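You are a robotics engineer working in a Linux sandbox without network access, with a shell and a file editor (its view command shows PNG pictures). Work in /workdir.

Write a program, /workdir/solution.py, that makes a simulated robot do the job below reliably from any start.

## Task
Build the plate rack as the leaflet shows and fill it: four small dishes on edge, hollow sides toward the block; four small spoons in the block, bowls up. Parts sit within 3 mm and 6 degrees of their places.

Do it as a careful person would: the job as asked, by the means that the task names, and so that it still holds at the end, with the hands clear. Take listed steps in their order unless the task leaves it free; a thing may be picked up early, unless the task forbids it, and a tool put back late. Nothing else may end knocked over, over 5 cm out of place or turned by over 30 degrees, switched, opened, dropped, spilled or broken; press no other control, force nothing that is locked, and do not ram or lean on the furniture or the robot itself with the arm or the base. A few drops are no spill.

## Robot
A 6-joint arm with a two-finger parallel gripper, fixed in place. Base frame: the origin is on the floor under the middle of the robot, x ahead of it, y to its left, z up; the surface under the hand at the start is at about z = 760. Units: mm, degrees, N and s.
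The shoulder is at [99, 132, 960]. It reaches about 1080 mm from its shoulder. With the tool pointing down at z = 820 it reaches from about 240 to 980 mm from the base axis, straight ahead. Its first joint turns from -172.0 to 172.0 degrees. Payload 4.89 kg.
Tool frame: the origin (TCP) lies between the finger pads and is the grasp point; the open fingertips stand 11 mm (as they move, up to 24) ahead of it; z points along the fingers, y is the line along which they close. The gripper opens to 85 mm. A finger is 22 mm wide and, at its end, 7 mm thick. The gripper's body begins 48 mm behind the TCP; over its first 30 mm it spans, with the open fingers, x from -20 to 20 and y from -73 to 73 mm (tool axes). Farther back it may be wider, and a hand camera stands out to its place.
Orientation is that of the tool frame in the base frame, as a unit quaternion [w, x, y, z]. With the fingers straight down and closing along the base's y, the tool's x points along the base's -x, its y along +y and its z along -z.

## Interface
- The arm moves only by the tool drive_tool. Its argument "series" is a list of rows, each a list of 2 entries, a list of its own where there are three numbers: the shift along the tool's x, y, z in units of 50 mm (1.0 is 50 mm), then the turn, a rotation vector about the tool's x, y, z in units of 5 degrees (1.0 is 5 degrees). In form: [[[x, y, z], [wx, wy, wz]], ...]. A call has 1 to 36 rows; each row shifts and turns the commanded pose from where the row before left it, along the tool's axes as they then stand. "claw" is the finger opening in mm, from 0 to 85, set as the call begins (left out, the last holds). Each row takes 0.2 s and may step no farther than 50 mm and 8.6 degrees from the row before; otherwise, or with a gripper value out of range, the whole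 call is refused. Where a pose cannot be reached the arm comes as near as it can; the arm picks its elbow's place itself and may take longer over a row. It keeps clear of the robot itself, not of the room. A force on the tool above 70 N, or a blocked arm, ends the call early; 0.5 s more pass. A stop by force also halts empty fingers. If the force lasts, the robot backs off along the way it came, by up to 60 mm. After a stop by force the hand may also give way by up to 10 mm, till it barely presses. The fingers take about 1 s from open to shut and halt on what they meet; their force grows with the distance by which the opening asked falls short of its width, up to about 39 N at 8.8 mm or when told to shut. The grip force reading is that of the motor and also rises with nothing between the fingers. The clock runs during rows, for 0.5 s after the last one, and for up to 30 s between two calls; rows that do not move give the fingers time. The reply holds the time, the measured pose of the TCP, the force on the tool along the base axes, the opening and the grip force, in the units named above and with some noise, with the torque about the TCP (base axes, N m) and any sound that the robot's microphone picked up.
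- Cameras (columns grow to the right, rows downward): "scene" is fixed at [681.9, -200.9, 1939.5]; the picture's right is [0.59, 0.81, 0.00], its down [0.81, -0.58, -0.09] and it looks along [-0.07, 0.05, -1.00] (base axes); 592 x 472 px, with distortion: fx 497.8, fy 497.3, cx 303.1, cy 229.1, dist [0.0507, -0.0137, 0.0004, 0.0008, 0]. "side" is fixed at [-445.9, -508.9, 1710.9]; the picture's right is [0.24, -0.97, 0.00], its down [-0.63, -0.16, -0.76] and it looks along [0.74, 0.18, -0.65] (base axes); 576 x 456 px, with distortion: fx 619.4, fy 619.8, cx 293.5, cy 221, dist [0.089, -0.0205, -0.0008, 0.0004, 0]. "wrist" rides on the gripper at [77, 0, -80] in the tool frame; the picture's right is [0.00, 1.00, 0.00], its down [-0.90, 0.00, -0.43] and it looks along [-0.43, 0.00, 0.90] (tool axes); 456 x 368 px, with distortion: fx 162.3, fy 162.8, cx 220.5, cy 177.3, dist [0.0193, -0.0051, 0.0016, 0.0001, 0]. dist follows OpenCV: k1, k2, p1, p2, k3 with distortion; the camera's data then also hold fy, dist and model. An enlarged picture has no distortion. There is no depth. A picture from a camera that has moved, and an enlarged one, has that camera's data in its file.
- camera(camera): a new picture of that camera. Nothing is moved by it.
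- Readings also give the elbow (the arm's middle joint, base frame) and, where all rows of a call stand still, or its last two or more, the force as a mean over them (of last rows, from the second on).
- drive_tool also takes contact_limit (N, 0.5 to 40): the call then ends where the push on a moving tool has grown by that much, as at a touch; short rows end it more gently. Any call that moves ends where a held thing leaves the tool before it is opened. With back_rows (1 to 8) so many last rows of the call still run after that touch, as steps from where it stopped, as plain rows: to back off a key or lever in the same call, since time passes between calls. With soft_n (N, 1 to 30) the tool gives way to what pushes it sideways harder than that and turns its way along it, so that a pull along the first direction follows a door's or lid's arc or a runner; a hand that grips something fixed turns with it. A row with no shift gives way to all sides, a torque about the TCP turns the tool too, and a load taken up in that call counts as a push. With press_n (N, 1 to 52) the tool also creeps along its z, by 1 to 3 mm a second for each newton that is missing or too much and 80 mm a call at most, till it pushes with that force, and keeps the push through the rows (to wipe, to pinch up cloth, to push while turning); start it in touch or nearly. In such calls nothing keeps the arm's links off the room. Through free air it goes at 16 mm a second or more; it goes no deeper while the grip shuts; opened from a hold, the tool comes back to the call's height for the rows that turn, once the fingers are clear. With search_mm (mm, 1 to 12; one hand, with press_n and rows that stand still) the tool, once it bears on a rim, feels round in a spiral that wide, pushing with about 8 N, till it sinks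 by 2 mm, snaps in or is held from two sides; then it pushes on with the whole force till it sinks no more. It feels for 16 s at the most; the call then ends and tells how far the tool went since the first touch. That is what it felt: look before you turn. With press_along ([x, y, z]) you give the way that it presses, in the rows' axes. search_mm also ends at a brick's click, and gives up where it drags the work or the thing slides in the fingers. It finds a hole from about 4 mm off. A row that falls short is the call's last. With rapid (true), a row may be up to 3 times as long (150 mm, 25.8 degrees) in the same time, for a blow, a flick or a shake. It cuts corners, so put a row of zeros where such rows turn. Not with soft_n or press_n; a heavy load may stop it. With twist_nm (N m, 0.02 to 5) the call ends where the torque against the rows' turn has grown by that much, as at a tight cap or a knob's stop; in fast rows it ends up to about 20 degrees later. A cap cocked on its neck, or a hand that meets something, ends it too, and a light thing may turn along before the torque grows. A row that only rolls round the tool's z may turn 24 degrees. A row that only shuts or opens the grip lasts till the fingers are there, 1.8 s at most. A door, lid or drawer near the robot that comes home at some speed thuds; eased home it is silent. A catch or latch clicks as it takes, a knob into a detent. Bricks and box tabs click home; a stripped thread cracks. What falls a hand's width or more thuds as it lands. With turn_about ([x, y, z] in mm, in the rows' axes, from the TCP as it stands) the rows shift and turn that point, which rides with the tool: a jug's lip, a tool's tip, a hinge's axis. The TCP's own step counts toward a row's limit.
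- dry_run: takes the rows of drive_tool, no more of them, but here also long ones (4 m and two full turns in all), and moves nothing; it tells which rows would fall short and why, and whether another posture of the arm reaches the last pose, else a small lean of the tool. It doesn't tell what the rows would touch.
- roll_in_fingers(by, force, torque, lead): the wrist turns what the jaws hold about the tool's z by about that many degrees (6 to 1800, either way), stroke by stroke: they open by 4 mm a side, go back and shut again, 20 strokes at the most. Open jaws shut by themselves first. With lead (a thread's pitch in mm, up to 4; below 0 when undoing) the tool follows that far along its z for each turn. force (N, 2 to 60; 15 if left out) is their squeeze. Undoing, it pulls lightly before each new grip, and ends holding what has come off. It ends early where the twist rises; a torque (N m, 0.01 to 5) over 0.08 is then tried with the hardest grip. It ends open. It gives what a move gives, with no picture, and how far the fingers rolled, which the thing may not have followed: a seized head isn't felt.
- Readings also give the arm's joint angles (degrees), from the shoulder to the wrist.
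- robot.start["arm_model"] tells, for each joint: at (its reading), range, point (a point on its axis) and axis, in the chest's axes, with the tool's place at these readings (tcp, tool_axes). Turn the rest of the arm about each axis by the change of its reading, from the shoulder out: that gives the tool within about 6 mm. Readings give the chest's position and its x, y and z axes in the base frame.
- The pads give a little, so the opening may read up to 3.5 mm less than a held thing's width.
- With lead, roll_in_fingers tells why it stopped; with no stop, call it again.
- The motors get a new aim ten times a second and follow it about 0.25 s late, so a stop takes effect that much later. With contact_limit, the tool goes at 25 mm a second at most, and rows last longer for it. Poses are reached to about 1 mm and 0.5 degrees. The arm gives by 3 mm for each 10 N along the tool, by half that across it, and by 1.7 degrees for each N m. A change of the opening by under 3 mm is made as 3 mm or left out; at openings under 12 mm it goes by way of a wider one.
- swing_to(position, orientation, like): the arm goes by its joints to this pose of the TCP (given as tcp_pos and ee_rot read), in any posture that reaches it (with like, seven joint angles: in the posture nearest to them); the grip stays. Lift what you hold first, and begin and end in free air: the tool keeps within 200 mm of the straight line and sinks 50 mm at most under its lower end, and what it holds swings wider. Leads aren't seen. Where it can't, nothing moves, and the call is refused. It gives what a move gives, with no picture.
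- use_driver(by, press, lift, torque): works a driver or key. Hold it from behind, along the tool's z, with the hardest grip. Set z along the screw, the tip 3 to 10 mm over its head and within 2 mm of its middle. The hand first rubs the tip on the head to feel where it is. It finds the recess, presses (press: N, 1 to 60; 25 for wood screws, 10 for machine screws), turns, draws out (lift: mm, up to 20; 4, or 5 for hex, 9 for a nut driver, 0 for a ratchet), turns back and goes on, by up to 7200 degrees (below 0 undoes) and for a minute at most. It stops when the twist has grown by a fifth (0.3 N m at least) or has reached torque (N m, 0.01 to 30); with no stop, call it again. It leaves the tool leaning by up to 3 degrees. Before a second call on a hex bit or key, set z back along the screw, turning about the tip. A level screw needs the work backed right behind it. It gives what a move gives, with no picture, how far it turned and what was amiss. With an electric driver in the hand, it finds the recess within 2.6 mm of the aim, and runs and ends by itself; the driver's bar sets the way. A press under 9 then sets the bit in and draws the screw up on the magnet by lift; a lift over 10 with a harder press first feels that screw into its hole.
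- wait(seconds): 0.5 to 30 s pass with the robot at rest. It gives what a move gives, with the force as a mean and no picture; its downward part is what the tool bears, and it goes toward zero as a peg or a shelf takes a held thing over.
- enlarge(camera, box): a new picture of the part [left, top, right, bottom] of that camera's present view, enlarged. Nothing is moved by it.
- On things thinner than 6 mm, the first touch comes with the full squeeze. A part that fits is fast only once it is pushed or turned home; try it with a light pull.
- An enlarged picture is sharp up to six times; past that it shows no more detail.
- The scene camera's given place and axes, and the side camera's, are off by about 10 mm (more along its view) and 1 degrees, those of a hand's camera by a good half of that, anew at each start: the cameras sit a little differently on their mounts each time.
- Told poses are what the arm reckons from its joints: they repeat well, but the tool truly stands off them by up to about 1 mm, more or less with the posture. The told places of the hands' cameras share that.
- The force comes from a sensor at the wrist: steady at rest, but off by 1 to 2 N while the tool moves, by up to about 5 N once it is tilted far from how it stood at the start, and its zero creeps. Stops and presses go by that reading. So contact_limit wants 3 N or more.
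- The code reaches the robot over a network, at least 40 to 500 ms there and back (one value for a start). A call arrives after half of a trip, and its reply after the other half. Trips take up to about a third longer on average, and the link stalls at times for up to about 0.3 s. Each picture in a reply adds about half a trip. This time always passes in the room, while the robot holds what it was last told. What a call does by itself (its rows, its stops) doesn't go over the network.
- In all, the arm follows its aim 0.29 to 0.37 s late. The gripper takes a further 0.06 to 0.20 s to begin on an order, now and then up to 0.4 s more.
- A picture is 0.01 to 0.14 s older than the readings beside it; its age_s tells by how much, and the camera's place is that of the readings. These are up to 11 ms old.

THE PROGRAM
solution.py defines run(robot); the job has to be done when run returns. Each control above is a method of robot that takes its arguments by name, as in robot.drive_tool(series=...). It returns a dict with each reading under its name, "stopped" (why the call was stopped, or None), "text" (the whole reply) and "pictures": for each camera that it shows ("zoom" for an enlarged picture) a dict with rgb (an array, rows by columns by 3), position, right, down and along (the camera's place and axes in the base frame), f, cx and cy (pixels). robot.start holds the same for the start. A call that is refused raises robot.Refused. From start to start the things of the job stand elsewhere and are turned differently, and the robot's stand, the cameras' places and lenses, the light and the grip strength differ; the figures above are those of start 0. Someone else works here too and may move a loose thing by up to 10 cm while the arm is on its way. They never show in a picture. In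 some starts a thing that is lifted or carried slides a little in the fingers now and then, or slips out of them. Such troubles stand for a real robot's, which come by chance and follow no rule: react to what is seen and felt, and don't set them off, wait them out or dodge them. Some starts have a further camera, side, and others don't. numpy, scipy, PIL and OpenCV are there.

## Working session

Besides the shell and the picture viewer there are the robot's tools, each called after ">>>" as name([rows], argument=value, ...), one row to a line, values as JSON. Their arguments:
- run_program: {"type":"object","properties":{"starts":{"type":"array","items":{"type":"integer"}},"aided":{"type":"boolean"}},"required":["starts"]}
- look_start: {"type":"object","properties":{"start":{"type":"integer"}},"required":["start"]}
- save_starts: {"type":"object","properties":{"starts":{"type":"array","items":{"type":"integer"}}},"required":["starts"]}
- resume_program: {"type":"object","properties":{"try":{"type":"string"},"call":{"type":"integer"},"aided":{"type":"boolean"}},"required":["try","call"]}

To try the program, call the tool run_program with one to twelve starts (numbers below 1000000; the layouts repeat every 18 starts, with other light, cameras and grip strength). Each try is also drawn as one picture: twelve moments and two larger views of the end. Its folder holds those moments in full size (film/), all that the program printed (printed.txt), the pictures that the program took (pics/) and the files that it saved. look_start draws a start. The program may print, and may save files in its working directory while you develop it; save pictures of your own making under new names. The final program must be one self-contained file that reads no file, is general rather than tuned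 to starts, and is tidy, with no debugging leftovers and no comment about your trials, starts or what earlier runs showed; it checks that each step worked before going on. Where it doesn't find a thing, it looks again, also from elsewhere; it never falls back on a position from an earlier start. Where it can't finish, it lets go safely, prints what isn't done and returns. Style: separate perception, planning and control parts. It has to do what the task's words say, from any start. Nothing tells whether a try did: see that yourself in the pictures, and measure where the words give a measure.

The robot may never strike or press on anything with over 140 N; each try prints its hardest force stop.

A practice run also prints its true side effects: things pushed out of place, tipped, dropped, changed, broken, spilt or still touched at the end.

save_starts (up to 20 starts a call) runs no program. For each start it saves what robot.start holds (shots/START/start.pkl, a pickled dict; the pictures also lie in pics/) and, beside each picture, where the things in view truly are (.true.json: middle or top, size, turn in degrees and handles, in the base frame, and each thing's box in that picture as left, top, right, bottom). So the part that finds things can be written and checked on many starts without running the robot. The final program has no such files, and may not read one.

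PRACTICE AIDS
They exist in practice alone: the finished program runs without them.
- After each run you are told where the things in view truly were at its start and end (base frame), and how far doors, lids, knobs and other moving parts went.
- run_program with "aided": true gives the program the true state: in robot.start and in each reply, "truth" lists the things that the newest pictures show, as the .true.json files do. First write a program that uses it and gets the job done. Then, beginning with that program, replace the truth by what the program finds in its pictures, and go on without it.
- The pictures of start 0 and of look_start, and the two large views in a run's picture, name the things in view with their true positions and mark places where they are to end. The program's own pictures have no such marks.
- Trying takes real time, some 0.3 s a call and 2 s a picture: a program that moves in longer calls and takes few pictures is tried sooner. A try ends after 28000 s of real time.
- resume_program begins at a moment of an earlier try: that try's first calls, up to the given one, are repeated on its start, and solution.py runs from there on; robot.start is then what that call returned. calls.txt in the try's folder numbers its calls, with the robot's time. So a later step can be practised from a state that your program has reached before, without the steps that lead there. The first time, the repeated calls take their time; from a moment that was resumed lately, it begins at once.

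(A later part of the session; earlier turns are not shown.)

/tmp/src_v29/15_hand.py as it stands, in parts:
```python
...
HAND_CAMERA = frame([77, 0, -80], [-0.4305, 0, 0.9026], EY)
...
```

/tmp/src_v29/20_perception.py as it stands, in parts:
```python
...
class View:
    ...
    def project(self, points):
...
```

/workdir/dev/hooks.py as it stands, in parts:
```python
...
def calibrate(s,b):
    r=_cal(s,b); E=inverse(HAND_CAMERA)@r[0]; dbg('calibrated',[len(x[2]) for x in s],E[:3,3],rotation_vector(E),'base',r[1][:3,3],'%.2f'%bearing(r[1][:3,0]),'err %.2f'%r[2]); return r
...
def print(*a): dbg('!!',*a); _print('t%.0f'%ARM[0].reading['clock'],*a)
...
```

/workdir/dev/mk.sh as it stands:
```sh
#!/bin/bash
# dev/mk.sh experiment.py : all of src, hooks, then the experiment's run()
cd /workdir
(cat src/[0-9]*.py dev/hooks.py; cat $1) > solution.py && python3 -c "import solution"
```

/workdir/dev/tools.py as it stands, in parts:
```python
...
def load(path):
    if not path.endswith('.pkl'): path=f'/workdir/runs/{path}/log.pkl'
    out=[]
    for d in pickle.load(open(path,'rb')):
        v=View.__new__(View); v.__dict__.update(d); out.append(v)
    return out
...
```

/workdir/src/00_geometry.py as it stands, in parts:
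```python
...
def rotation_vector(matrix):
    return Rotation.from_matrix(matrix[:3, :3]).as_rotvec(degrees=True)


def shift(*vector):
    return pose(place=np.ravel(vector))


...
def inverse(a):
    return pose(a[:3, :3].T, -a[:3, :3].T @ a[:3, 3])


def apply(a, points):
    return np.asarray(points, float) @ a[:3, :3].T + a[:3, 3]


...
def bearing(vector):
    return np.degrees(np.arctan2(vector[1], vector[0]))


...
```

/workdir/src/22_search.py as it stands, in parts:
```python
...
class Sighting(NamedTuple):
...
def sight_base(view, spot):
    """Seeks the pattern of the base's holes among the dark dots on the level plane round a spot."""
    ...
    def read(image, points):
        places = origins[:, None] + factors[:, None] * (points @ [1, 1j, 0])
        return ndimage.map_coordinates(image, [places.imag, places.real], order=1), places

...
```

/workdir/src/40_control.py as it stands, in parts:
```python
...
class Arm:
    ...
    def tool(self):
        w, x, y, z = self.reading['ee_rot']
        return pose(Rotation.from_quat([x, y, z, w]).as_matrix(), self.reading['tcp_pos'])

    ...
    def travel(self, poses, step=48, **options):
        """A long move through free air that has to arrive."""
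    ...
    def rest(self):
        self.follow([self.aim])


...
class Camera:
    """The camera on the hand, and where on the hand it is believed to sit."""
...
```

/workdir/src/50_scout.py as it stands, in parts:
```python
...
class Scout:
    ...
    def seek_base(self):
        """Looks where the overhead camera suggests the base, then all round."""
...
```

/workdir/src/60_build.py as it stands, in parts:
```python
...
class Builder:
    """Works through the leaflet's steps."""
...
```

>>> run_program(starts=[25,26,28,29,30,31,32,33])

```text
start 25: the program ran to its end; ended at 2616 s after 1441 calls; force stops 0; side effects: none; picture: runs/030_start25/film.png
truly, at the start (base frame, mm): plate rack base middle [580.0, -269.0, 776.0], turned -135.0 degrees; wire divider middle [429.0, -420.0, 833.0], turned -135.0 degrees; wire divider middle [406.0, -442.0, 833.0], turned -135.0 degrees; wire divider middle [384.0, -465.0, 833.0], turned -135.0 degrees; wire divider middle [361.0, -487.0, 833.0], turned -135.0 degrees; wire divider middle [338.0, -510.0, 833.0], turned -135.0 degrees; small steel dish middle [852.0, 81.0, 777.0], turned 40.0 degrees; small steel dish middle [724.0, -25.0, 777.0], turned 40.0 degrees; small steel dish middle [1025.0, -77.0, 777.0], turned -34.0 degrees; small steel dish middle [831.0, -152.0, 777.0], turned 40.0 degrees; spoon block middle [315.0, -332.0, 798.0], turned -64.0 degrees; small steel spoon middle [283.0, -499.0, 778.0], turned -135.0 degrees; small steel spoon middle [260.0, -522.0, 778.0], turned -135.0 degrees; small steel spoon middle [238.0, -545.0, 778.0], turned -135.0 degrees; small steel spoon middle [215.0, -567.0, 778.0], turned -135.0 degrees; small blue board middle [315.0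, -477.0, 771.0], turned -135.0 degrees
truly, at the end (base frame, mm): plate rack base middle [580.0, -269.0, 776.0], turned -135.0 degrees; wire divider middle [671.0, -179.0, 831.0], turned -135.0 degrees; wire divider middle [649.0, -200.0, 831.0], turned -135.0 degrees; wire divider middle [628.0, -221.0, 831.0], turned -135.0 degrees; wire divider middle [607.0, -242.0, 831.0], turned -135.0 degrees; wire divider middle [584.0, -266.0, 831.0], turned -135.0 degrees; small steel dish middle [663.0, -187.0, 849.0], turned 136.0 degrees; small steel dish middle [622.0, -231.0, 850.0], turned -43.0 degrees; small steel dish middle [642.0, -209.0, 850.0], turned -60.0 degrees; small steel dish middle [597.0, -250.0, 849.0], turned -38.0 degrees; spoon block middle [516.0, -332.0, 810.0], turned 45.0 degrees; small steel spoon middle [305.0, -500.0, 777.0], turned -132.0 degrees; small steel spoon middle [551.0, -366.0, 864.0], turned -135.0 degrees; small steel spoon middle [529.0, -345.0, 864.0], turned -135.0 degrees; small steel spoon middle [508.0, -323.0, 864.0], turned -136.0 degrees; small blue board middle [315.0, -477.0, 771.0], turned -135.0 degrees
t916 DROP made at [843. 159. 987.]
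t916 Dish: the arm was stopped: the held thing left the tool (made).
t1147 Dish: one is not in its place.
t1420 DROP made at [ 300. -492.  936.]
t1420 Spoon: the arm was stopped: the held thing left the tool (made).
t1541 Spoon: one is not where it was seen.
t1839 DROP made at [ 237. -543.  870.]
t1839 Spoon: the arm was stopped: the held thing left the tool (made).
t2215 Spoon: one is not where it was seen.
t2413 Spoon: one is not where it was seen.
t2609 Spoon: one is not where it was seen.
t2609 SKIP a spoon could not be set in

start 26: the program ran to its end; ended at 2363 s after 1380 calls; force stops 0; side effects: none; picture: runs/030_start26/film.png
truly, at the start (base frame, mm): plate rack base middle [615.0, -163.0, 776.0], turned -135.0 degrees; wire divider middle [464.0, -313.0, 833.0], turned -135.0 degrees; wire divider middle [442.0, -336.0, 833.0], turned -135.0 degrees; wire divider middle [419.0, -359.0, 833.0], turned -135.0 degrees; wire divider middle [396.0, -381.0, 833.0], turned -135.0 degrees; wire divider middle [374.0, -404.0, 833.0], turned -135.0 degrees; small steel dish middle [880.0, 183.0, 777.0], turned 45.0 degrees; small steel dish middle [762.0, 67.0, 777.0], turned 45.0 degrees; small steel dish middle [1053.0, 85.0, 777.0], turned 61.0 degrees; small steel dish middle [878.0, -51.0, 777.0], turned 45.0 degrees; spoon block middle [463.0, -136.0, 790.0], turned -38.0 degrees; small steel spoon middle [318.0, -393.0, 778.0], turned -135.0 degrees; small steel spoon middle [296.0, -416.0, 778.0], turned -135.0 degrees; small steel spoon middle [273.0, -438.0, 778.0], turned -135.0 degrees; small steel spoon middle [250.0, -461.0, 778.0], turned -135.0 degrees; plate rack leaflet middle [718.0, -324.0, 893.0], turned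 -135.0 degrees
truly, at the end (base frame, mm): plate rack base middle [615.0, -163.0, 776.0], turned -135.0 degrees; wire divider middle [702.0, -77.0, 831.0], turned -135.0 degrees; wire divider middle [685.0, -94.0, 831.0], turned -135.0 degrees; wire divider middle [664.0, -115.0, 831.0], turned -135.0 degrees; wire divider middle [642.0, -137.0, 831.0], turned -135.0 degrees; wire divider middle [619.0, -160.0, 831.0], turned -135.0 degrees; small steel dish middle [677.0, -102.0, 849.0], turned -44.0 degrees; small steel dish middle [657.0, -125.0, 850.0], turned 133.0 degrees; small steel dish middle [1053.0, 85.0, 777.0], turned 61.0 degrees; small steel dish middle [635.0, -145.0, 850.0], turned -51.0 degrees; spoon block middle [551.0, -226.0, 810.0], turned 45.0 degrees; small steel spoon middle [586.0, -260.0, 864.0], turned -135.0 degrees; small steel spoon middle [564.0, -239.0, 864.0], turned -135.0 degrees; small steel spoon middle [458.0, -207.0, 783.0], turned 41.0 degrees; small steel spoon middle [544.0, -217.0, 864.0], turned -135.0 degrees; lid middle [279.0, -711.0, 997.0], turned 45.0 degrees
t619 DROP made at [ 739.  110. 1067.]
t619 Dish: the arm was stopped: the held thing left the tool (made).
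t769 DROP made at [ 737.  -68. 1068.]
t769 Dish: the arm was stopped: the held thing left the tool (made).
t973 Dish: one is not in its place.
t1169 Dish: one is not in its place.
t1408 DROP made at [ 482. -297.  900.]
t1408 Spoon: the arm was stopped: the held thing left the tool (made).
t1776 DROP made at [ 432. -290.  978.]
t1776 Spoon: the arm was stopped: the held thing left the tool (made).
t2055 Spoon: none can be taken.
t2206 Spoon: the fingers met something beside it.
t2354 Spoon: the fingers met something beside it.
t2354 SKIP a spoon could not be set in

start 28: the program ran to its end; ended at 1829 s after 1234 calls; force stops 0; side effects: none; picture: runs/030_start28/film.png
truly, at the start (base frame, mm): plate rack base middle [509.0, -269.0, 776.0], turned -135.0 degrees; wire divider middle [358.0, -420.0, 833.0], turned -135.0 degrees; wire divider middle [336.0, -442.0, 833.0], turned -135.0 degrees; wire divider middle [313.0, -465.0, 833.0], turned -135.0 degrees; wire divider middle [290.0, -487.0, 833.0], turned -135.0 degrees; wire divider middle [268.0, -510.0, 833.0], turned -135.0 degrees; small steel dish middle [794.0, 83.0, 777.0], turned 39.0 degrees; small steel dish middle [665.0, -22.0, 777.0], turned 39.0 degrees; small steel dish middle [924.0, -37.0, 777.0], turned -50.0 degrees; small steel dish middle [770.0, -150.0, 777.0], turned 39.0 degrees; spoon block middle [365.0, -207.0, 790.0], turned 169.0 degrees; small steel spoon middle [212.0, -499.0, 778.0], turned -135.0 degrees; small steel spoon middle [189.0, -522.0, 778.0], turned -135.0 degrees; small steel spoon middle [167.0, -545.0, 778.0], turned -135.0 degrees; small steel spoon middle [144.0, -567.0, 778.0], turned -135.0 degrees; plate rack leaflet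 middle [590.0, -449.0, 893.0], turned -135.0 degrees
truly, at the end (base frame, mm): plate rack base middle [509.0, -268.0, 776.0], turned -135.0 degrees; wire divider middle [595.0, -182.0, 831.0], turned -135.0 degrees; wire divider middle [576.0, -201.0, 831.0], turned -135.0 degrees; wire divider middle [557.0, -221.0, 831.0], turned -135.0 degrees; wire divider middle [536.0, -242.0, 831.0], turned -135.0 degrees; wire divider middle [512.0, -265.0, 831.0], turned -135.0 degrees; small steel dish middle [667.0, -136.0, 784.0], turned -42.0 degrees; small steel dish middle [550.0, -231.0, 850.0], turned -44.0 degrees; small steel dish middle [924.0, -37.0, 777.0], turned -50.0 degrees; small steel dish middle [528.0, -251.0, 849.0], turned -43.0 degrees; spoon block middle [445.0, -332.0, 810.0], turned -135.0 degrees; small steel spoon middle [479.0, -366.0, 864.0], turned -135.0 degrees; small steel spoon middle [457.0, -345.0, 864.0], turned -135.0 degrees; small steel spoon middle [436.0, -324.0, 864.0], turned -135.0 degrees; small steel spoon middle [412.0, -299.0, 864.0], turned -135.0 degrees; plate rack leaflet middle [590.0, -449.0, 893.0], turned -135.0 degrees
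t666 DROP made at [657.  56. 984.]
t666 Dish: the arm was stopped: the held thing left the tool (made).
t890 DROP made at [ 671.  -29. 1069.]
t890 Dish: the arm was stopped: the held thing left the tool (made).
t1007 Dish: it is not in the fingers as it should be.
t1133 Dish: it is not in the fingers as it should be.
t1133 SKIP a dish could not be set in
t1187 Dish: it has left the fingers.
t1505 DROP made at [ 144. -566.  841.]
t1505 Spoon: the arm was stopped: the held thing left the tool (made).
t1627 DROP made at [ 279. -416.  978.]
t1627 Spoon: the arm was stopped: the held thing left the tool (made).

start 29: the program ran to its end; ended at 2807 s after 1627 calls; force stops 0; side effects: rack plate on the floor; picture: runs/030_start29/film.png
truly, at the start (base frame, mm): plate rack base middle [613.0, -225.0, 776.0], turned -136.0 degrees; wire divider middle [464.0, -384.0, 833.0], turned -135.0 degrees; wire divider middle [442.0, -407.0, 833.0], turned -135.0 degrees; wire divider middle [419.0, -429.0, 833.0], turned -135.0 degrees; wire divider middle [396.0, -452.0, 833.0], turned -135.0 degrees; wire divider middle [374.0, -475.0, 833.0], turned -135.0 degrees; small steel dish middle [876.0, 110.0, 777.0], turned 46.0 degrees; small steel dish middle [762.0, -11.0, 777.0], turned 46.0 degrees; small steel dish middle [1046.0, 17.0, 777.0], turned 62.0 degrees; small steel dish middle [923.0, -149.0, 777.0], turned 174.0 degrees; spoon block middle [404.0, -267.0, 797.0], turned 132.0 degrees; small steel spoon middle [318.0, -464.0, 778.0], turned -135.0 degrees; small steel spoon middle [296.0, -487.0, 778.0], turned -135.0 degrees; small steel spoon middle [273.0, -509.0, 778.0], turned -135.0 degrees; small steel spoon middle [250.0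, -532.0, 778.0], turned -135.0 degrees; large blue board middle [879.0, -8.0, 764.0], turned -134.0 degrees
truly, at the end (base frame, mm): plate rack base middle [613.0, -225.0, 776.0], turned -136.0 degrees; wire divider middle [705.0, -136.0, 831.0], turned -136.0 degrees; wire divider middle [681.0, -159.0, 831.0], turned -136.0 degrees; wire divider middle [662.0, -178.0, 831.0], turned -136.0 degrees; wire divider middle [638.0, -201.0, 831.0], turned -136.0 degrees; wire divider middle [616.0, -221.0, 831.0], turned -136.0 degrees; small steel dish middle [876.0, 116.0, 777.0], turned 45.0 degrees; small steel dish middle [593.0, 40.0, 9.0], turned -157.0 degrees; small steel dish middle [1046.0, 17.0, 777.0], turned 62.0 degrees; small steel dish middle [655.0, -187.0, 850.0], turned 132.0 degrees; spoon block middle [548.0, -287.0, 810.0], turned -136.0 degrees; small steel spoon middle [580.0, -320.0, 864.0], turned -136.0 degrees; small steel spoon middle [561.0, -299.0, 864.0], turned -137.0 degrees; small steel spoon middle [539.0, -278.0, 864.0], turned -136.0 degrees; small steel spoon middle [518.0, -258.0, 864.0], turned -136.0 degrees; plate rack leaflet middle [696.0, -413.0, 893.0], turned -135.0 degrees
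t644 Dish: it does not come up.
t787 Dish: it does not come up.
t936 Dish: it does not come up.
t1076 Dish: it does not come up.
t1231 DROP made at [ 669.  -52. 1113.]
t1231 Dish: the arm was stopped: the held thing left the tool (made).
t1231 SKIP a dish could not be set in
t1270 Dish: it has left the fingers.
t1414 Dish: it does not come up.
t1713 Dish: it does not come up.
t1864 Dish: it does not come up.
t2011 Dish: it does not come up.
t2162 Dish: it does not come up.
t2162 SKIP a dish could not be set in
t2366 DROP made at [ 272. -508.  808.]
t2366 Spoon: it does not come up.
t2511 DROP made at [ 274. -507.  955.]
t2511 Spoon: the arm was stopped: the held thing left the tool (made).

start 30: the program ran to its end; ended at 179 s after 70 calls; force stops 0; side effects: none; picture: runs/030_start30/film.png
truly, at the start (base frame, mm): plate rack base middle [452.0, -272.0, 776.0], turned -130.0 degrees; wire divider middle [323.0, -455.0, 833.0], turned -135.0 degrees; wire divider middle [300.0, -478.0, 833.0], turned -135.0 degrees; wire divider middle [278.0, -500.0, 833.0], turned -135.0 degrees; wire divider middle [255.0, -523.0, 833.0], turned -135.0 degrees; wire divider middle [232.0, -545.0, 833.0], turned -135.0 degrees; small steel dish middle [767.0, 39.0, 777.0], turned 44.0 degrees; small steel dish middle [647.0, -76.0, 777.0], turned 44.0 degrees; small steel dish middle [890.0, -91.0, 777.0], turned 44.0 degrees; small steel dish middle [762.0, -195.0, 777.0], turned 44.0 degrees; spoon block middle [216.0, -383.0, 798.0], turned -36.0 degrees; small steel spoon middle [177.0, -535.0, 778.0], turned -135.0 degrees; small steel spoon middle [154.0, -557.0, 778.0], turned -135.0 degrees; small steel spoon middle [132.0, -580.0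, 778.0], turned -135.0 degrees; small steel spoon middle [109.0, -603.0, 778.0], turned -135.0 degrees; large blue board middle [765.0, -78.0, 764.0], turned -136.0 degrees
truly, at the end (base frame, mm): plate rack base middle [452.0, -272.0, 776.0], turned -130.0 degrees; wire divider middle [323.0, -455.0, 833.0], turned -135.0 degrees; wire divider middle [300.0, -478.0, 833.0], turned -135.0 degrees; wire divider middle [278.0, -500.0, 833.0], turned -135.0 degrees; wire divider middle [255.0, -523.0, 833.0], turned -135.0 degrees; wire divider middle [232.0, -545.0, 833.0], turned -135.0 degrees; small steel dish middle [767.0, 39.0, 777.0], turned 44.0 degrees; small steel dish middle [647.0, -76.0, 777.0], turned 44.0 degrees; small steel dish middle [890.0, -91.0, 777.0], turned 44.0 degrees; small steel dish middle [762.0, -195.0, 777.0], turned 44.0 degrees; spoon block middle [216.0, -383.0, 798.0], turned -36.0 degrees; small steel spoon middle [177.0, -535.0, 778.0], turned -135.0 degrees; small steel spoon middle [154.0, -557.0, 778.0], turned -135.0 degrees; small steel spoon middle [132.0, -580.0, 778.0], turned -135.0 degrees; small steel spoon middle [109.0, -603.0, 778.0], turned -135.0 degrees
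t178 Not done, since the hand camera could not be measured. Not on the rack: 5 x divider, 1 x block, 4 x dish, 4 x spoon.

start 31: the program ran to its end; ended at 1345 s after 721 calls; force stops 0; side effects: none; picture: runs/030_start31/film.png
truly, at the start (base frame, mm): plate rack base middle [638.0, -246.0, 776.0], turned -140.0 degrees; wire divider middle [500.0, -420.0, 833.0], turned -135.0 degrees; wire divider middle [477.0, -442.0, 833.0], turned -135.0 degrees; wire divider middle [454.0, -465.0, 833.0], turned -135.0 degrees; wire divider middle [432.0, -488.0, 833.0], turned -135.0 degrees; wire divider middle [409.0, -510.0, 833.0], turned -135.0 degrees; small steel dish middle [935.0, 93.0, 777.0], turned 39.0 degrees; small steel dish middle [806.0, -12.0, 777.0], turned 39.0 degrees; small steel dish middle [1101.0, -14.0, 777.0], turned -35.0 degrees; small steel dish middle [911.0, -141.0, 777.0], turned 39.0 degrees; spoon block middle [357.0, -366.0, 798.0], turned -90.0 degrees; small steel spoon middle [353.0, -499.0, 778.0], turned -135.0 degrees; small steel spoon middle [331.0, -522.0, 778.0], turned -135.0 degrees; small steel spoon middle [308.0, -545.0, 778.0], turned -135.0 degrees; small steel spoon middle [286.0, -567.0, 778.0], turned -135.0 degrees; large blue board middle [923.0, -24.0, 764.0], turned -141.0 degrees
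truly, at the end (base frame, mm): plate rack base middle [644.0, -252.0, 776.0], turned -142.0 degrees; wire divider middle [742.0, -174.0, 831.0], turned -142.0 degrees; wire divider middle [716.0, -195.0, 831.0], turned -142.0 degrees; wire divider middle [698.0, -210.0, 831.0], turned -142.0 degrees; wire divider middle [674.0, -229.0, 831.0], turned -142.0 degrees; wire divider middle [648.0, -249.0, 831.0], turned -142.0 degrees; small steel dish middle [914.0, 18.0, 777.0], turned 46.0 degrees; small steel dish middle [690.0, -219.0, 850.0], turned -51.0 degrees; small steel dish middle [1101.0, -14.0, 777.0], turned -35.0 degrees; small steel dish middle [666.0, -237.0, 850.0], turned -49.0 degrees; spoon block middle [574.0, -308.0, 810.0], turned -142.0 degrees; small steel spoon middle [353.0, -499.0, 778.0], turned -135.0 degrees; small steel spoon middle [331.0, -522.0, 778.0], turned -135.0 degrees; small steel spoon middle [308.0, -545.0, 778.0], turned -135.0 degrees; small steel spoon middle [286.0, -567.0, 778.0], turned -135.0 degrees; plate rack leaflet middle [732.0, -449.0, 893.0], turned -135.0 degrees
t802 Dish: one is not in its place.
t942 Dish: the arm was stopped: stopped in row 8: the held thing left the tool; the commanded pose is now the measured one.
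t1077 DROP made at [ 872.   66. 1070.]
t1077 Dish: the arm was stopped: the held thing left the tool (made).
t1077 SKIP a dish could not be set in
t1103 Dish: it met something on its way in.
t1107 Dish: the base was not found again.
t1120 Dish: the base was not found again.
t1134 Dish: the base was not found again.
t1134 SKIP a dish could not be set in
t1144 Spoon: no way was found to a near view.
t1163 Spoon: the base was not found again.
t1175 Spoon: the base was not found again.
t1187 Spoon: the base was not found again.
t1187 SKIP a spoon could not be set in
t1197 Spoon: no way was found to a near view.
t1214 Spoon: the base was not found again.
t1226 Spoon: the base was not found again.
t1238 Spoon: the base was not found again.
t1238 SKIP a spoon could not be set in
t1249 Spoon: no way was found to a near view.
t1266 Spoon: the base was not found again.
t1277 Spoon: the base was not found again.
t1288 Spoon: the base was not found again.
t1288 SKIP a spoon could not be set in
t1297 Spoon: no way was found to a near view.
t1314 Spoon: the base was not found again.
t1325 Spoon: the base was not found again.
t1336 Spoon: the base was not found again.
t1336 SKIP a spoon could not be set in

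start 32: the program ran to its end; ended at 1455 s after 911 calls; force stops 0; side effects: rack hoop is still touched; picture: runs/030_start32/film.png
truly, at the start (base frame, mm): plate rack base middle [571.0, -263.0, 776.0], turned -138.0 degrees; wire divider middle [429.0, -420.0, 833.0], turned -135.0 degrees; wire divider middle [406.0, -442.0, 833.0], turned -135.0 degrees; wire divider middle [384.0, -465.0, 833.0], turned -135.0 degrees; wire divider middle [361.0, -487.0, 833.0], turned -135.0 degrees; wire divider middle [338.0, -510.0, 833.0], turned -135.0 degrees; small steel dish middle [825.0, 89.0, 777.0], turned 49.0 degrees; small steel dish middle [717.0, -37.0, 777.0], turned 49.0 degrees; small steel dish middle [1008.0, 22.0, 777.0], turned -136.0 degrees; small steel dish middle [843.0, -145.0, 777.0], turned 49.0 degrees; spoon block middle [332.0, -323.0, 798.0], turned -40.0 degrees; small steel spoon middle [283.0, -499.0, 778.0], turned -135.0 degrees; small steel spoon middle [260.0, -522.0, 778.0], turned -135.0 degrees; small steel spoon middle [238.0, -545.0, 778.0], turned -135.0 degrees; small steel spoon middle [215.0, -567.0, 778.0], turned -135.0 degrees; small blue board middle [315.0, -477.0, 771.0], turned -135.0 degrees
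truly, at the end (base frame, mm): plate rack base middle [576.0, -262.0, 776.0], turned -138.0 degrees; wire divider middle [672.0, -176.0, 831.0], turned -138.0 degrees; wire divider middle [652.0, -227.0, 980.0], turned -115.0 degrees; wire divider middle [384.0, -465.0, 833.0], turned -135.0 degrees; wire divider middle [361.0, -488.0, 833.0], turned -135.0 degrees; wire divider middle [338.0, -510.0, 833.0], turned -135.0 degrees; small steel dish middle [825.0, 89.0, 777.0], turned 49.0 degrees; small steel dish middle [717.0, -37.0, 777.0], turned 49.0 degrees; small steel dish middle [1008.0, 22.0, 777.0], turned -136.0 degrees; small steel dish middle [843.0, -145.0, 777.0], turned 49.0 degrees; spoon block middle [332.0, -323.0, 798.0], turned -40.0 degrees; small steel spoon middle [283.0, -499.0, 778.0], turned -135.0 degrees; small steel spoon middle [260.0, -522.0, 778.0], turned -135.0 degrees; small steel spoon middle [238.0, -545.0, 778.0], turned -135.0 degrees; small steel spoon middle [215.0, -567.0, 778.0], turned -135.0 degrees; plate rack leaflet middle [661.0, -449.0, 893.0], turned -135.0 degrees
KIP a divider could not be set in
t748 While clearing up: no way was found to put it back.
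t748 Block: no way was found to carry it.
t773 Block: no way was found to put it back.
t798 Block: no way was found to carry it.
t823 Block: no way was found to carry it.
t823 SKIP a block could not be set in
t827 While clearing up: no way was found to put it back.
t827 Dish: no way was found to carry it.
t851 Dish: no way was found to put it back.
t876 Dish: no way was found to carry it.
t902 Dish: no way was found to carry it.
t902 SKIP a dish could not be set in
t905 While clearing up: no way was found to put it back.
t905 Dish: no way was found to carry it.
t929 Dish: no way was found to put it back.
t955 Dish: no way was found to carry it.
t980 Dish: no way was found to carry it.
t980 SKIP a dish could not be set in
t983 While clearing up: no way was found to put it back.
t983 Dish: no way was found to carry it.
t1008 Dish: no way was found to put it back.
t1033 Dish: no way was found to carry it.
t1059 Dish: no way was found to carry it.
t1059 SKIP a dish could not be set in
t1062 While clearing up: no way was found to put it back.
t1062 Dish: no way was found to carry it.
t1086 Dish: no way was found to put it back.
t1112 Dish: no way was found to carry it.
t1137 Dish: no way was found to carry it.
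t1137 SKIP a dish could not be set in
t1141 While clearing up: no way was found to put it back.
t1141 Spoon: no way was found to carry it.
t1165 Spoon: no way was found to put it back.
t1190 Spoon: no way was found to carry it.
t1216 Spoon: no way was found to carry it.
t1216 SKIP a spoon could not be set in
t1219 While clearing up: no way was found to put it back.
t1219 Spoon: no way was found to carry it.
t1243 Spoon: no way was found to put it back.
t1268 Spoon: no way was found to carry it.
t1294 Spoon: no way was found to carry it.
t1294 SKIP a spoon could not be set in
t1297 While clearing up: no way was found to put it back.
t1297 Spoon: no way was found to carry it.
t1321 Spoon: no way was found to put it back.
t1347 Spoon: no way was found to carry it.
t1372 Spoon: no way was found to carry it.
t1372 SKIP a spoon could not be set in
t1375 While clearing up: no way was found to put it back.
t1375 Spoon: no way was found to carry it.
t1399 Spoon: no way was found to put it back.
t1425 Spoon: no way was found to carry it.
t1450 Spoon: no way was found to carry it.
t1450 SKIP a spoon could not be set in
t1454 While clearing up: no way was found to put it back.

start 33: the program ran to its end; ended at 3834 s after 2482 calls; force stops 3, the hardest at 105 N; side effects: rack plate was dropped, not set down; rack plate was dropped, not set down; rack plate was dropped, not set down; picture: runs/030_start33/film.png
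truly, at the start (base frame, mm): plate rack base middle [629.0, -259.0, 776.0], turned -136.0 degrees; wire divider middle [500.0, -420.0, 833.0], turned -135.0 degrees; wire divider middle [477.0, -442.0, 833.0], turned -135.0 degrees; wire divider middle [454.0, -465.0, 833.0], turned -135.0 degrees; wire divider middle [432.0, -487.0, 833.0], turned -135.0 degrees; wire divider middle [409.0, -510.0, 833.0], turned -135.0 degrees; small steel dish middle [907.0, 74.0, 777.0], turned 45.0 degrees; small steel dish middle [789.0, -44.0, 777.0], turned 45.0 degrees; small steel dish middle [1071.0, -59.0, 777.0], turned -24.0 degrees; small steel dish middle [907.0, -161.0, 777.0], turned 45.0 degrees; spoon block middle [373.0, -373.0, 798.0], turned -45.0 degrees; small steel spoon middle [354.0, -499.0, 778.0], turned -135.0 degrees; small steel spoon middle [331.0, -522.0, 778.0], turned -135.0 degrees; small steel spoon middle [308.0, -545.0, 778.0], turned -135.0 degrees; small steel spoon middle [286.0, -567.0, 778.0], turned -135.0 degrees; small blue board middle [385.0, -477.0, 771.0], turned -135.0 degrees
truly, at the end (base frame, mm): plate rack base middle [738.0, -160.0, 776.0], turned -135.0 degrees; wire divider middle [824.0, -74.0, 831.0], turned -135.0 degrees; wire divider middle [807.0, -91.0, 831.0], turned -135.0 degrees; wire divider middle [786.0, -112.0, 831.0], turned -135.0 degrees; wire divider middle [739.0, -159.0, 831.0], turned -135.0 degrees; wire divider middle [445.0, -459.0, 833.0], turned -139.0 degrees; small steel dish middle [798.0, -98.0, 850.0], turned -42.0 degrees; small steel dish middle [768.0, -129.0, 837.0], turned -37.0 degrees; small steel dish middle [761.0, -136.0, 861.0], turned -104.0 degrees; small steel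 dish middle [765.0, -133.0, 840.0], turned -27.0 degrees; spoon block middle [674.0, -224.0, 810.0], turned 45.0 degrees; small steel spoon middle [404.0, -441.0, 774.0], turned -113.0 degrees; small steel spoon middle [664.0, -214.0, 864.0], turned 45.0 degrees; small steel spoon middle [251.0, -603.0, 762.0], turned -138.0 degrees; small steel spoon middle [635.0, -283.0, 762.0], turned -139.0 degrees; small blue board middle [421.0, -426.0, 771.0], turned -139.0 degrees
t300 Divider: the arm was stopped: stopped in row 5: the held thing left the tool; the commanded pose is now the measured one.
t418 Divider: one is not where it was seen.
t693 Divider: one is not where it was seen.
t822 Divider: one is not where it was seen.
t956 Divider: none can be taken.
t956 SKIP a divider could not be set in
t982 Divider: none can be taken.
t1350 Dish: the arm was stopped: stopped in row 23: the held thing left the tool; the commanded pose is now the measured one.
t1534 Dish: one is not in its place.
t1677 DROP made at [868. -94. 866.]
t1677 Dish: it is not in the fingers as it should be.
t1818 DROP made at [842. -82. 935.]
t1818 Dish: the arm was stopped: the held thing left the tool (made).
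t1985 Dish: it met something on its way in.
t1985 SKIP a dish could not be set in
t1996 While clearing up: the arm was stopped: stopped in row 31: the held thing left the tool; the commanded pose is now the measured one.
t2074 Dish: one is not in its place.
t2382 Dish: one is not in its place.
t2610 Dish: it has left the fingers.
t2616 Dish: the arm was stopped: stopped in row 6: the held thing left the tool; the commanded pose is now the measured one.
t2616 SKIP a dish could not be set in
t2650 Dish: it has left the fingers.
t2754 Spoon: the arm fell short.
t2854 Spoon: the arm fell short.
t2986 DROP made at [ 446. -447.  933.]
t2986 Spoon: the arm was stopped: the held thing left the tool (made).
t2986 SKIP a spoon could not be set in
t3013 Spoon: it has left the fingers.
t3133 Spoon: it is not in the fingers as it should be.
t3234 Spoon: the arm fell short.
t3370 Spoon: the base has moved.
t3370 SKIP a spoon could not be set in
t3406 Spoon: one is not where it was seen.
t3594 Spoon: the arm was stopped: stopped in row 13: the force on the tool passed its limit at 90 N (the readings are from after the stop); the commanded pose is now the measured one.
t3711 Spoon: the arm was stopped: stopped in row 2: the force on the tool passed its limit at 105 N (the readings are from after the stop); the commanded pose is now the measured one.
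t3827 Spoon: the arm was stopped: stopped in row 10: the force on the tool passed its limit at 86 N (the readings are from after the stop); the commanded pose is now the measured one.
t3827 SKIP a spoon could not be set in
```

```bash
cd /workdir; cat runs/030_start30/debug.txt | cut -c1-200; python3 dev/tools.py 030_start30 0.6 0 1 2 3 4 5 6 7 8 9 10 11 12 13
```

```text
t43 calibrated [10, 10, 10, 10, 10] [-5.06 -4.01 11.64] [0.01 0.5  1.27] base [ 455.07 -271.19  778.35] -131.70 err 2.03
t87 calibrated [10, 10, 10, 10, 10] [-7.56 -4.86 11.37] [-0.06  1.03  0.68] base [ 454.8  -271.17  778.45] -130.93 err 1.81
t131 calibrated [10, 10, 10, 10, 10] [-5.93 -4.66 11.04] [-0.07  0.74  0.89] base [ 454.8  -271.11  778.69] -131.25 err 1.97
t176 calibrated [10, 10, 10, 10, 10] [-5.56 -3.94 11.62] [0.03 0.62 1.11] base [ 454.81 -271.04  778.51] -131.49 err 1.88
t178 !! Not done, since the hand camera could not be measured. Not on the rack: 5 x divider, 1 x block, 4 x dish, 4 x spoon.
```

View /workdir/pics/a.png

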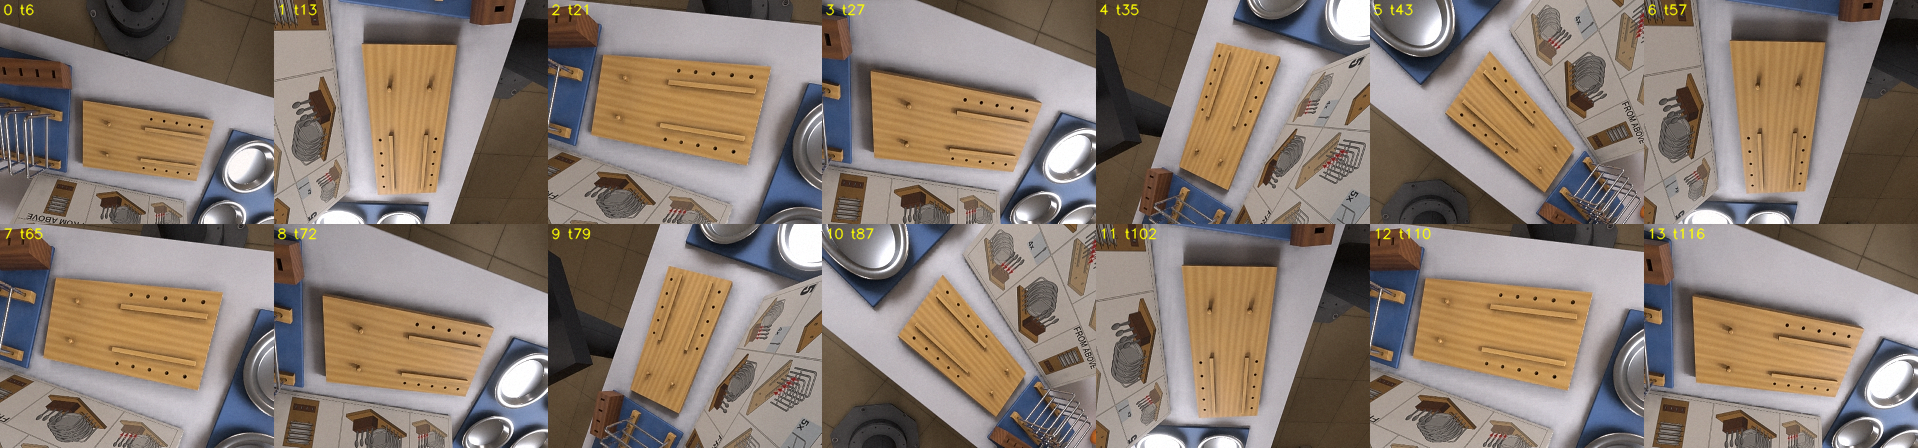

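```bash
cd /workdir; cat > dev/t30.py <<'E'
exec(open('dev/tools.py').read().split("if __name__")[0])
L=load('030_start30')
S=[sight_base(v,np.array([455,-271,780.])) for v in L[1:6]]
m,b,e=calibrate(S,S[0].pose); print(e)
for s in S:
    v=s.view; d=np.linalg.norm(v.eye[:3,3]-b[:3,3]); r=(v.project(apply(b,s.holes))-s.pixels)*d/v.focal
    print(v.index,v.tool[:3,3],r.mean(0),r.std(0))
for k in range(5):
    m,b,e=calibrate(S[:k]+S[k+1:],S[0].pose); E=inverse(HAND_CAMERA)@m; print(k,'%.2f'%e,E[:3,3],rotation_vector(E),b[:3,3],bearing(b[:3,0]))
for f in sorted(glob.glob('runs/030_start30/pics/*.json'))[:9]:
    j=json.load(open(f)); print(f[-14:],{k:j[k] for k in j if k in('age_s','position','f')})
E
python3 dev/t30.py; head -30 runs/030_start30/calls.txt | tr '\n' ';'
```

```text
2.0190623940510513
1 [ 412.7  -366.02 1154.26] [0.3  0.17] [0.19 0.13]
2 [ 658.81 -247.85 1109.56] [-0.41  2.66] [0.27 0.2 ]
3 [ 349.82 -271.07 1154.03] [ 0.18 -1.84] [0.34 0.07]
4 [ 533.44 -457.9  1113.06] [-0.18  0.14] [0.18 0.14]
5 [ 373.42 -111.61 1123.92] [ 0.07 -0.77] [0.14 0.57]
0 2.92 [-5.69 -4.35 10.35] [0.01 0.51 1.48] [ 455.5  -270.77  779.38] -131.8839931843257
1 0.95 [  1.77 -10.06   9.35] [-0.72 -0.28  1.05] [ 455.41 -271.62  778.91] -131.72437257280285
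2 1.83 [-7.7  -2.79 12.12] [0.16 0.68 1.68] [ 454.72 -270.93  778.07] -132.09255643594958
3 2.05 [-11.25  -2.03  11.14] [ 0.17  2.26 -1.14] [ 454.43 -271.02  779.85] -128.6280860006945
4 1.30 [-12.36   3.77  10.9 ] [0.73 1.7  0.23] [ 455.31 -272.6   782.04] -130.30596653390646
000_scene.json {'position': [475.7, -476.9, 1895.5], 'f': 559.6, 'age_s': 0.125}
/000_side.json {'position': [-489.5, -619.5, 1792.1], 'f': 610.3, 'age_s': 0.121}
000_wrist.json {'position': [507.5, -35.7, 1115.4], 'f': 162.3, 'age_s': 0.12}
002_scene.json {'position': [475.7, -476.9, 1895.5], 'f': 559.6, 'age_s': 0.104}
/005_zoom.json {'position': [367.3, -241.1, 1260.1], 'f': 313.2, 'age_s': 0.098}
/010_zoom.json {'position': [350.6, -443.7, 1205.3], 'f': 350.3, 'age_s': 0.102}
/014_zoom.json {'position': [636.4, -196.7, 1206.0], 'f': 417.5, 'age_s': 0.116}
/018_zoom.json {'position': [259.6, -229.2, 1206.1], 'f': 378.0, 'age_s': 0.104}
/022_zoom.json {'position': [583.0, -424.1, 1205.9], 'f': 307.6, 'age_s': 0.099}
1 1.6 s drive_tool;2 1.9 s camera;3 2.9 s dry_run;4 6.0 s drive_tool;5 6.3 s enlarge;6 6.9 s dry_run;7 12.8 s drive_tool;8 13.1 s enlarge;9 13.6 s dry_run;10 20.9 s drive_tool;11 21.2 s enlarge;12 21.7 s dry_run;13 27.2 s drive_tool;14 27.5 s enlarge;15 28.2 s dry_run;16 34.9 s drive_tool;17 35.2 s enlarge;18 35.8 s dry_run;19 42.7 s drive_tool;20 43.0 s enlarge;21 43.7 s dry_run;22 51.8 s drive_tool;23 57.1 s drive_tool;24 57.5 s enlarge;25 58.1 s dry_run;26 65.4 s drive_tool;27 65.7 s enlarge;28 66.3 s dry_run;29 71.7 s drive_tool;30 72.0 s enlarge;
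```

```bash
cd /workdir; cat > dev/x3.py <<'E'

_l2=Camera.look
def look2(self,points=None):
    a=self.arm.tool; v=_l2(self,points); o=self.offsets[-1]; self.arm.rest(); self.arm.rest(); b=self.arm.tool; w=_l2(self,points)
    E=inverse(v.tool)@w.tool; F=inverse(a)@b; G=inverse(b)@w.tool
    s=cv2.phaseCorrelate(v.rgb.mean(2).astype(np.float32),w.rgb.mean(2).astype(np.float32))[0]
    print('offset',o,self.offsets[-1],'eye moved',E[:3,3],rotation_vector(E),'read moved',F[:3,3],rotation_vector(F),'read/eye',rotation_vector(G),'px',np.array(s)-(w.centre-v.centre),self.arm.reading['joint angles'])
    return w
Camera.look=look2
def build(self):
    self.arm.travel([shift(0,0,max(1160-self.arm.aim[2,3],1))@self.arm.aim],claw=85); self.scout.seek_base()
    def cal(s,b):
        r=_c2(s,b); print('err',r[2]); return r[0],r[1],0
    global calibrate; _c2=calibrate; calibrate=cal; self.scout.calibrate(470)
Builder.build=build
E
dev/mk.sh dev/x3.py
```

```text
(no output)
```

>>> run_program(starts=[30])

```text
start 30: the program ran to its end; ended at 59 s after 38 calls; force stops 0; side effects: none; picture: runs/031_start30/film.png
truly, at the start (base frame, mm): plate rack base middle [452.0, -272.0, 776.0], turned -130.0 degrees; wire divider middle [323.0, -455.0, 833.0], turned -135.0 degrees; wire divider middle [300.0, -478.0, 833.0], turned -135.0 degrees; wire divider middle [278.0, -500.0, 833.0], turned -135.0 degrees; wire divider middle [255.0, -523.0, 833.0], turned -135.0 degrees; wire divider middle [232.0, -545.0, 833.0], turned -135.0 degrees; small steel dish middle [767.0, 39.0, 777.0], turned 44.0 degrees; small steel dish middle [647.0, -76.0, 777.0], turned 44.0 degrees; small steel dish middle [890.0, -91.0, 777.0], turned 44.0 degrees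; small steel dish middle [762.0, -195.0, 777.0], turned 44.0 degrees; spoon block middle [216.0, -383.0, 798.0], turned -36.0 degrees; small steel spoon middle [177.0, -535.0, 778.0], turned -135.0 degrees; small steel spoon middle [154.0, -557.0, 778.0], turned -135.0 degrees; small steel spoon middle [132.0, -580.0, 778.0], turned -135.0 degrees; small steel spoon middle [109.0, -603.0, 778.0], turned -135.0 degrees; large blue board middle [765.0, -78.0, 764.0], turned -136.0 degrees
truly, at the end (base frame, mm): plate rack base middle [452.0, -272.0, 776.0], turned -130.0 degrees; wire divider middle [323.0, -455.0, 833.0], turned -135.0 degrees; wire divider middle [300.0, -478.0, 833.0], turned -135.0 degrees; wire divider middle [278.0, -500.0, 833.0], turned -135.0 degrees; wire divider middle [255.0, -523.0, 833.0], turned -135.0 degrees; wire divider middle [232.0, -545.0, 833.0], turned -135.0 degrees; small steel dish middle [767.0, 39.0, 777.0], turned 44.0 degrees; small steel dish middle [647.0, -76.0, 777.0], turned 44.0 degrees; small steel dish middle [890.0, -91.0, 777.0], turned 44.0 degrees; small steel dish middle [762.0, -195.0, 777.0], turned 44.0 degrees; spoon block middle [216.0, -383.0, 798.0], turned -36.0 degrees; small steel spoon middle [177.0, -535.0, 778.0], turned -135.0 degrees; small steel spoon middle [154.0, -557.0, 778.0], turned -135.0 degrees; small steel spoon middle [132.0, -580.0, 778.0], turned -135.0 degrees; small steel spoon middle [109.0, -603.0, 778.0], turned -135.0 degrees
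t9 offset [ 1.18 -0.13 -0.09] [ 1.29 -0.03 -0.18] eye moved [-0.01  0.07  0.06] [0.   0.01 0.  ] read moved [-0.03  0.14  0.1 ] [ 0.11 -0.03 -0.  ] read/eye [-0.03  0.07 -0.06] px [-0.08  0.48] [-54.1, -6.5, 0.0, 90.8, 86.3, 89.1, -21.1]
t18 offset [ 1.26 -0.26  0.11] [ 1.25 -0.25  0.21] eye moved [-0.01 -0.03 -0.07] [ 0.   -0.    0.01] read moved [-0.03  0.01 -0.09] [0.01 0.02 0.05] read/eye [-0.05  0.02 -0.01] px [-0.08  0.56] [-68.5, 4.4, 0.0, 82.4, 74.1, 75.6, -119.3]
t29 offset [ 1.45  0.28 -0.25] [ 1.44  0.17 -0.34] eye moved [-0.02  0.07  0.02] [-0.   -0.   -0.01] read moved [-0.09 -0.05  0.1 ] [-0.13  0.04  0.08] read/eye [ 0.14 -0.01 -0.12] px [-0.02  0.39] [-27.6, 36.8, 0.0, 44.5, 58.5, 108.4, 8.3]
t38 offset [ 1.25 -0.04 -0.12] [ 1.36 -0.03 -0.13] eye moved [-0.01 -0.01 -0.  ] [ 0.   -0.01  0.01] read moved [-0.08  0.05  0.03] [0. 0. 0.] read/eye [-0.05  0.01 -0.07] px [-0.03  0.4 ] [-74.5, -25.4, 0.0, 111.6, 93.8, 72.4, -42.3]
t48 offset [1.55 0.06 0.1 ] [1.54 0.17 0.1 ] eye moved [ 0.02  0.01 -0.02] [ 0.   -0.01 -0.01] read moved [ 0.09 -0.03  0.04] [0. 0. 0.] read/eye [-0.05  0.04  0.02] px [0.09 0.46] [-56.5, 43.3, 0.0, 31.3, 46.4, 87.9, 55.1]
t59 offset [ 1.43  0.22 -0.32] [ 1.43  0.31 -0.31] eye moved [0.1  0.05 0.06] [ 0.01 -0.    0.  ] read moved [ 0.1  -0.    0.01] [ 0.01  0.02 -0.11] read/eye [ 0.02 -0.04 -0.04] px [-0.02  0.69] [-30.7, -34.7, 0.0, 125.6, 111.7, 106.9, 145.9]
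t59 err 1.7390016424683818
```

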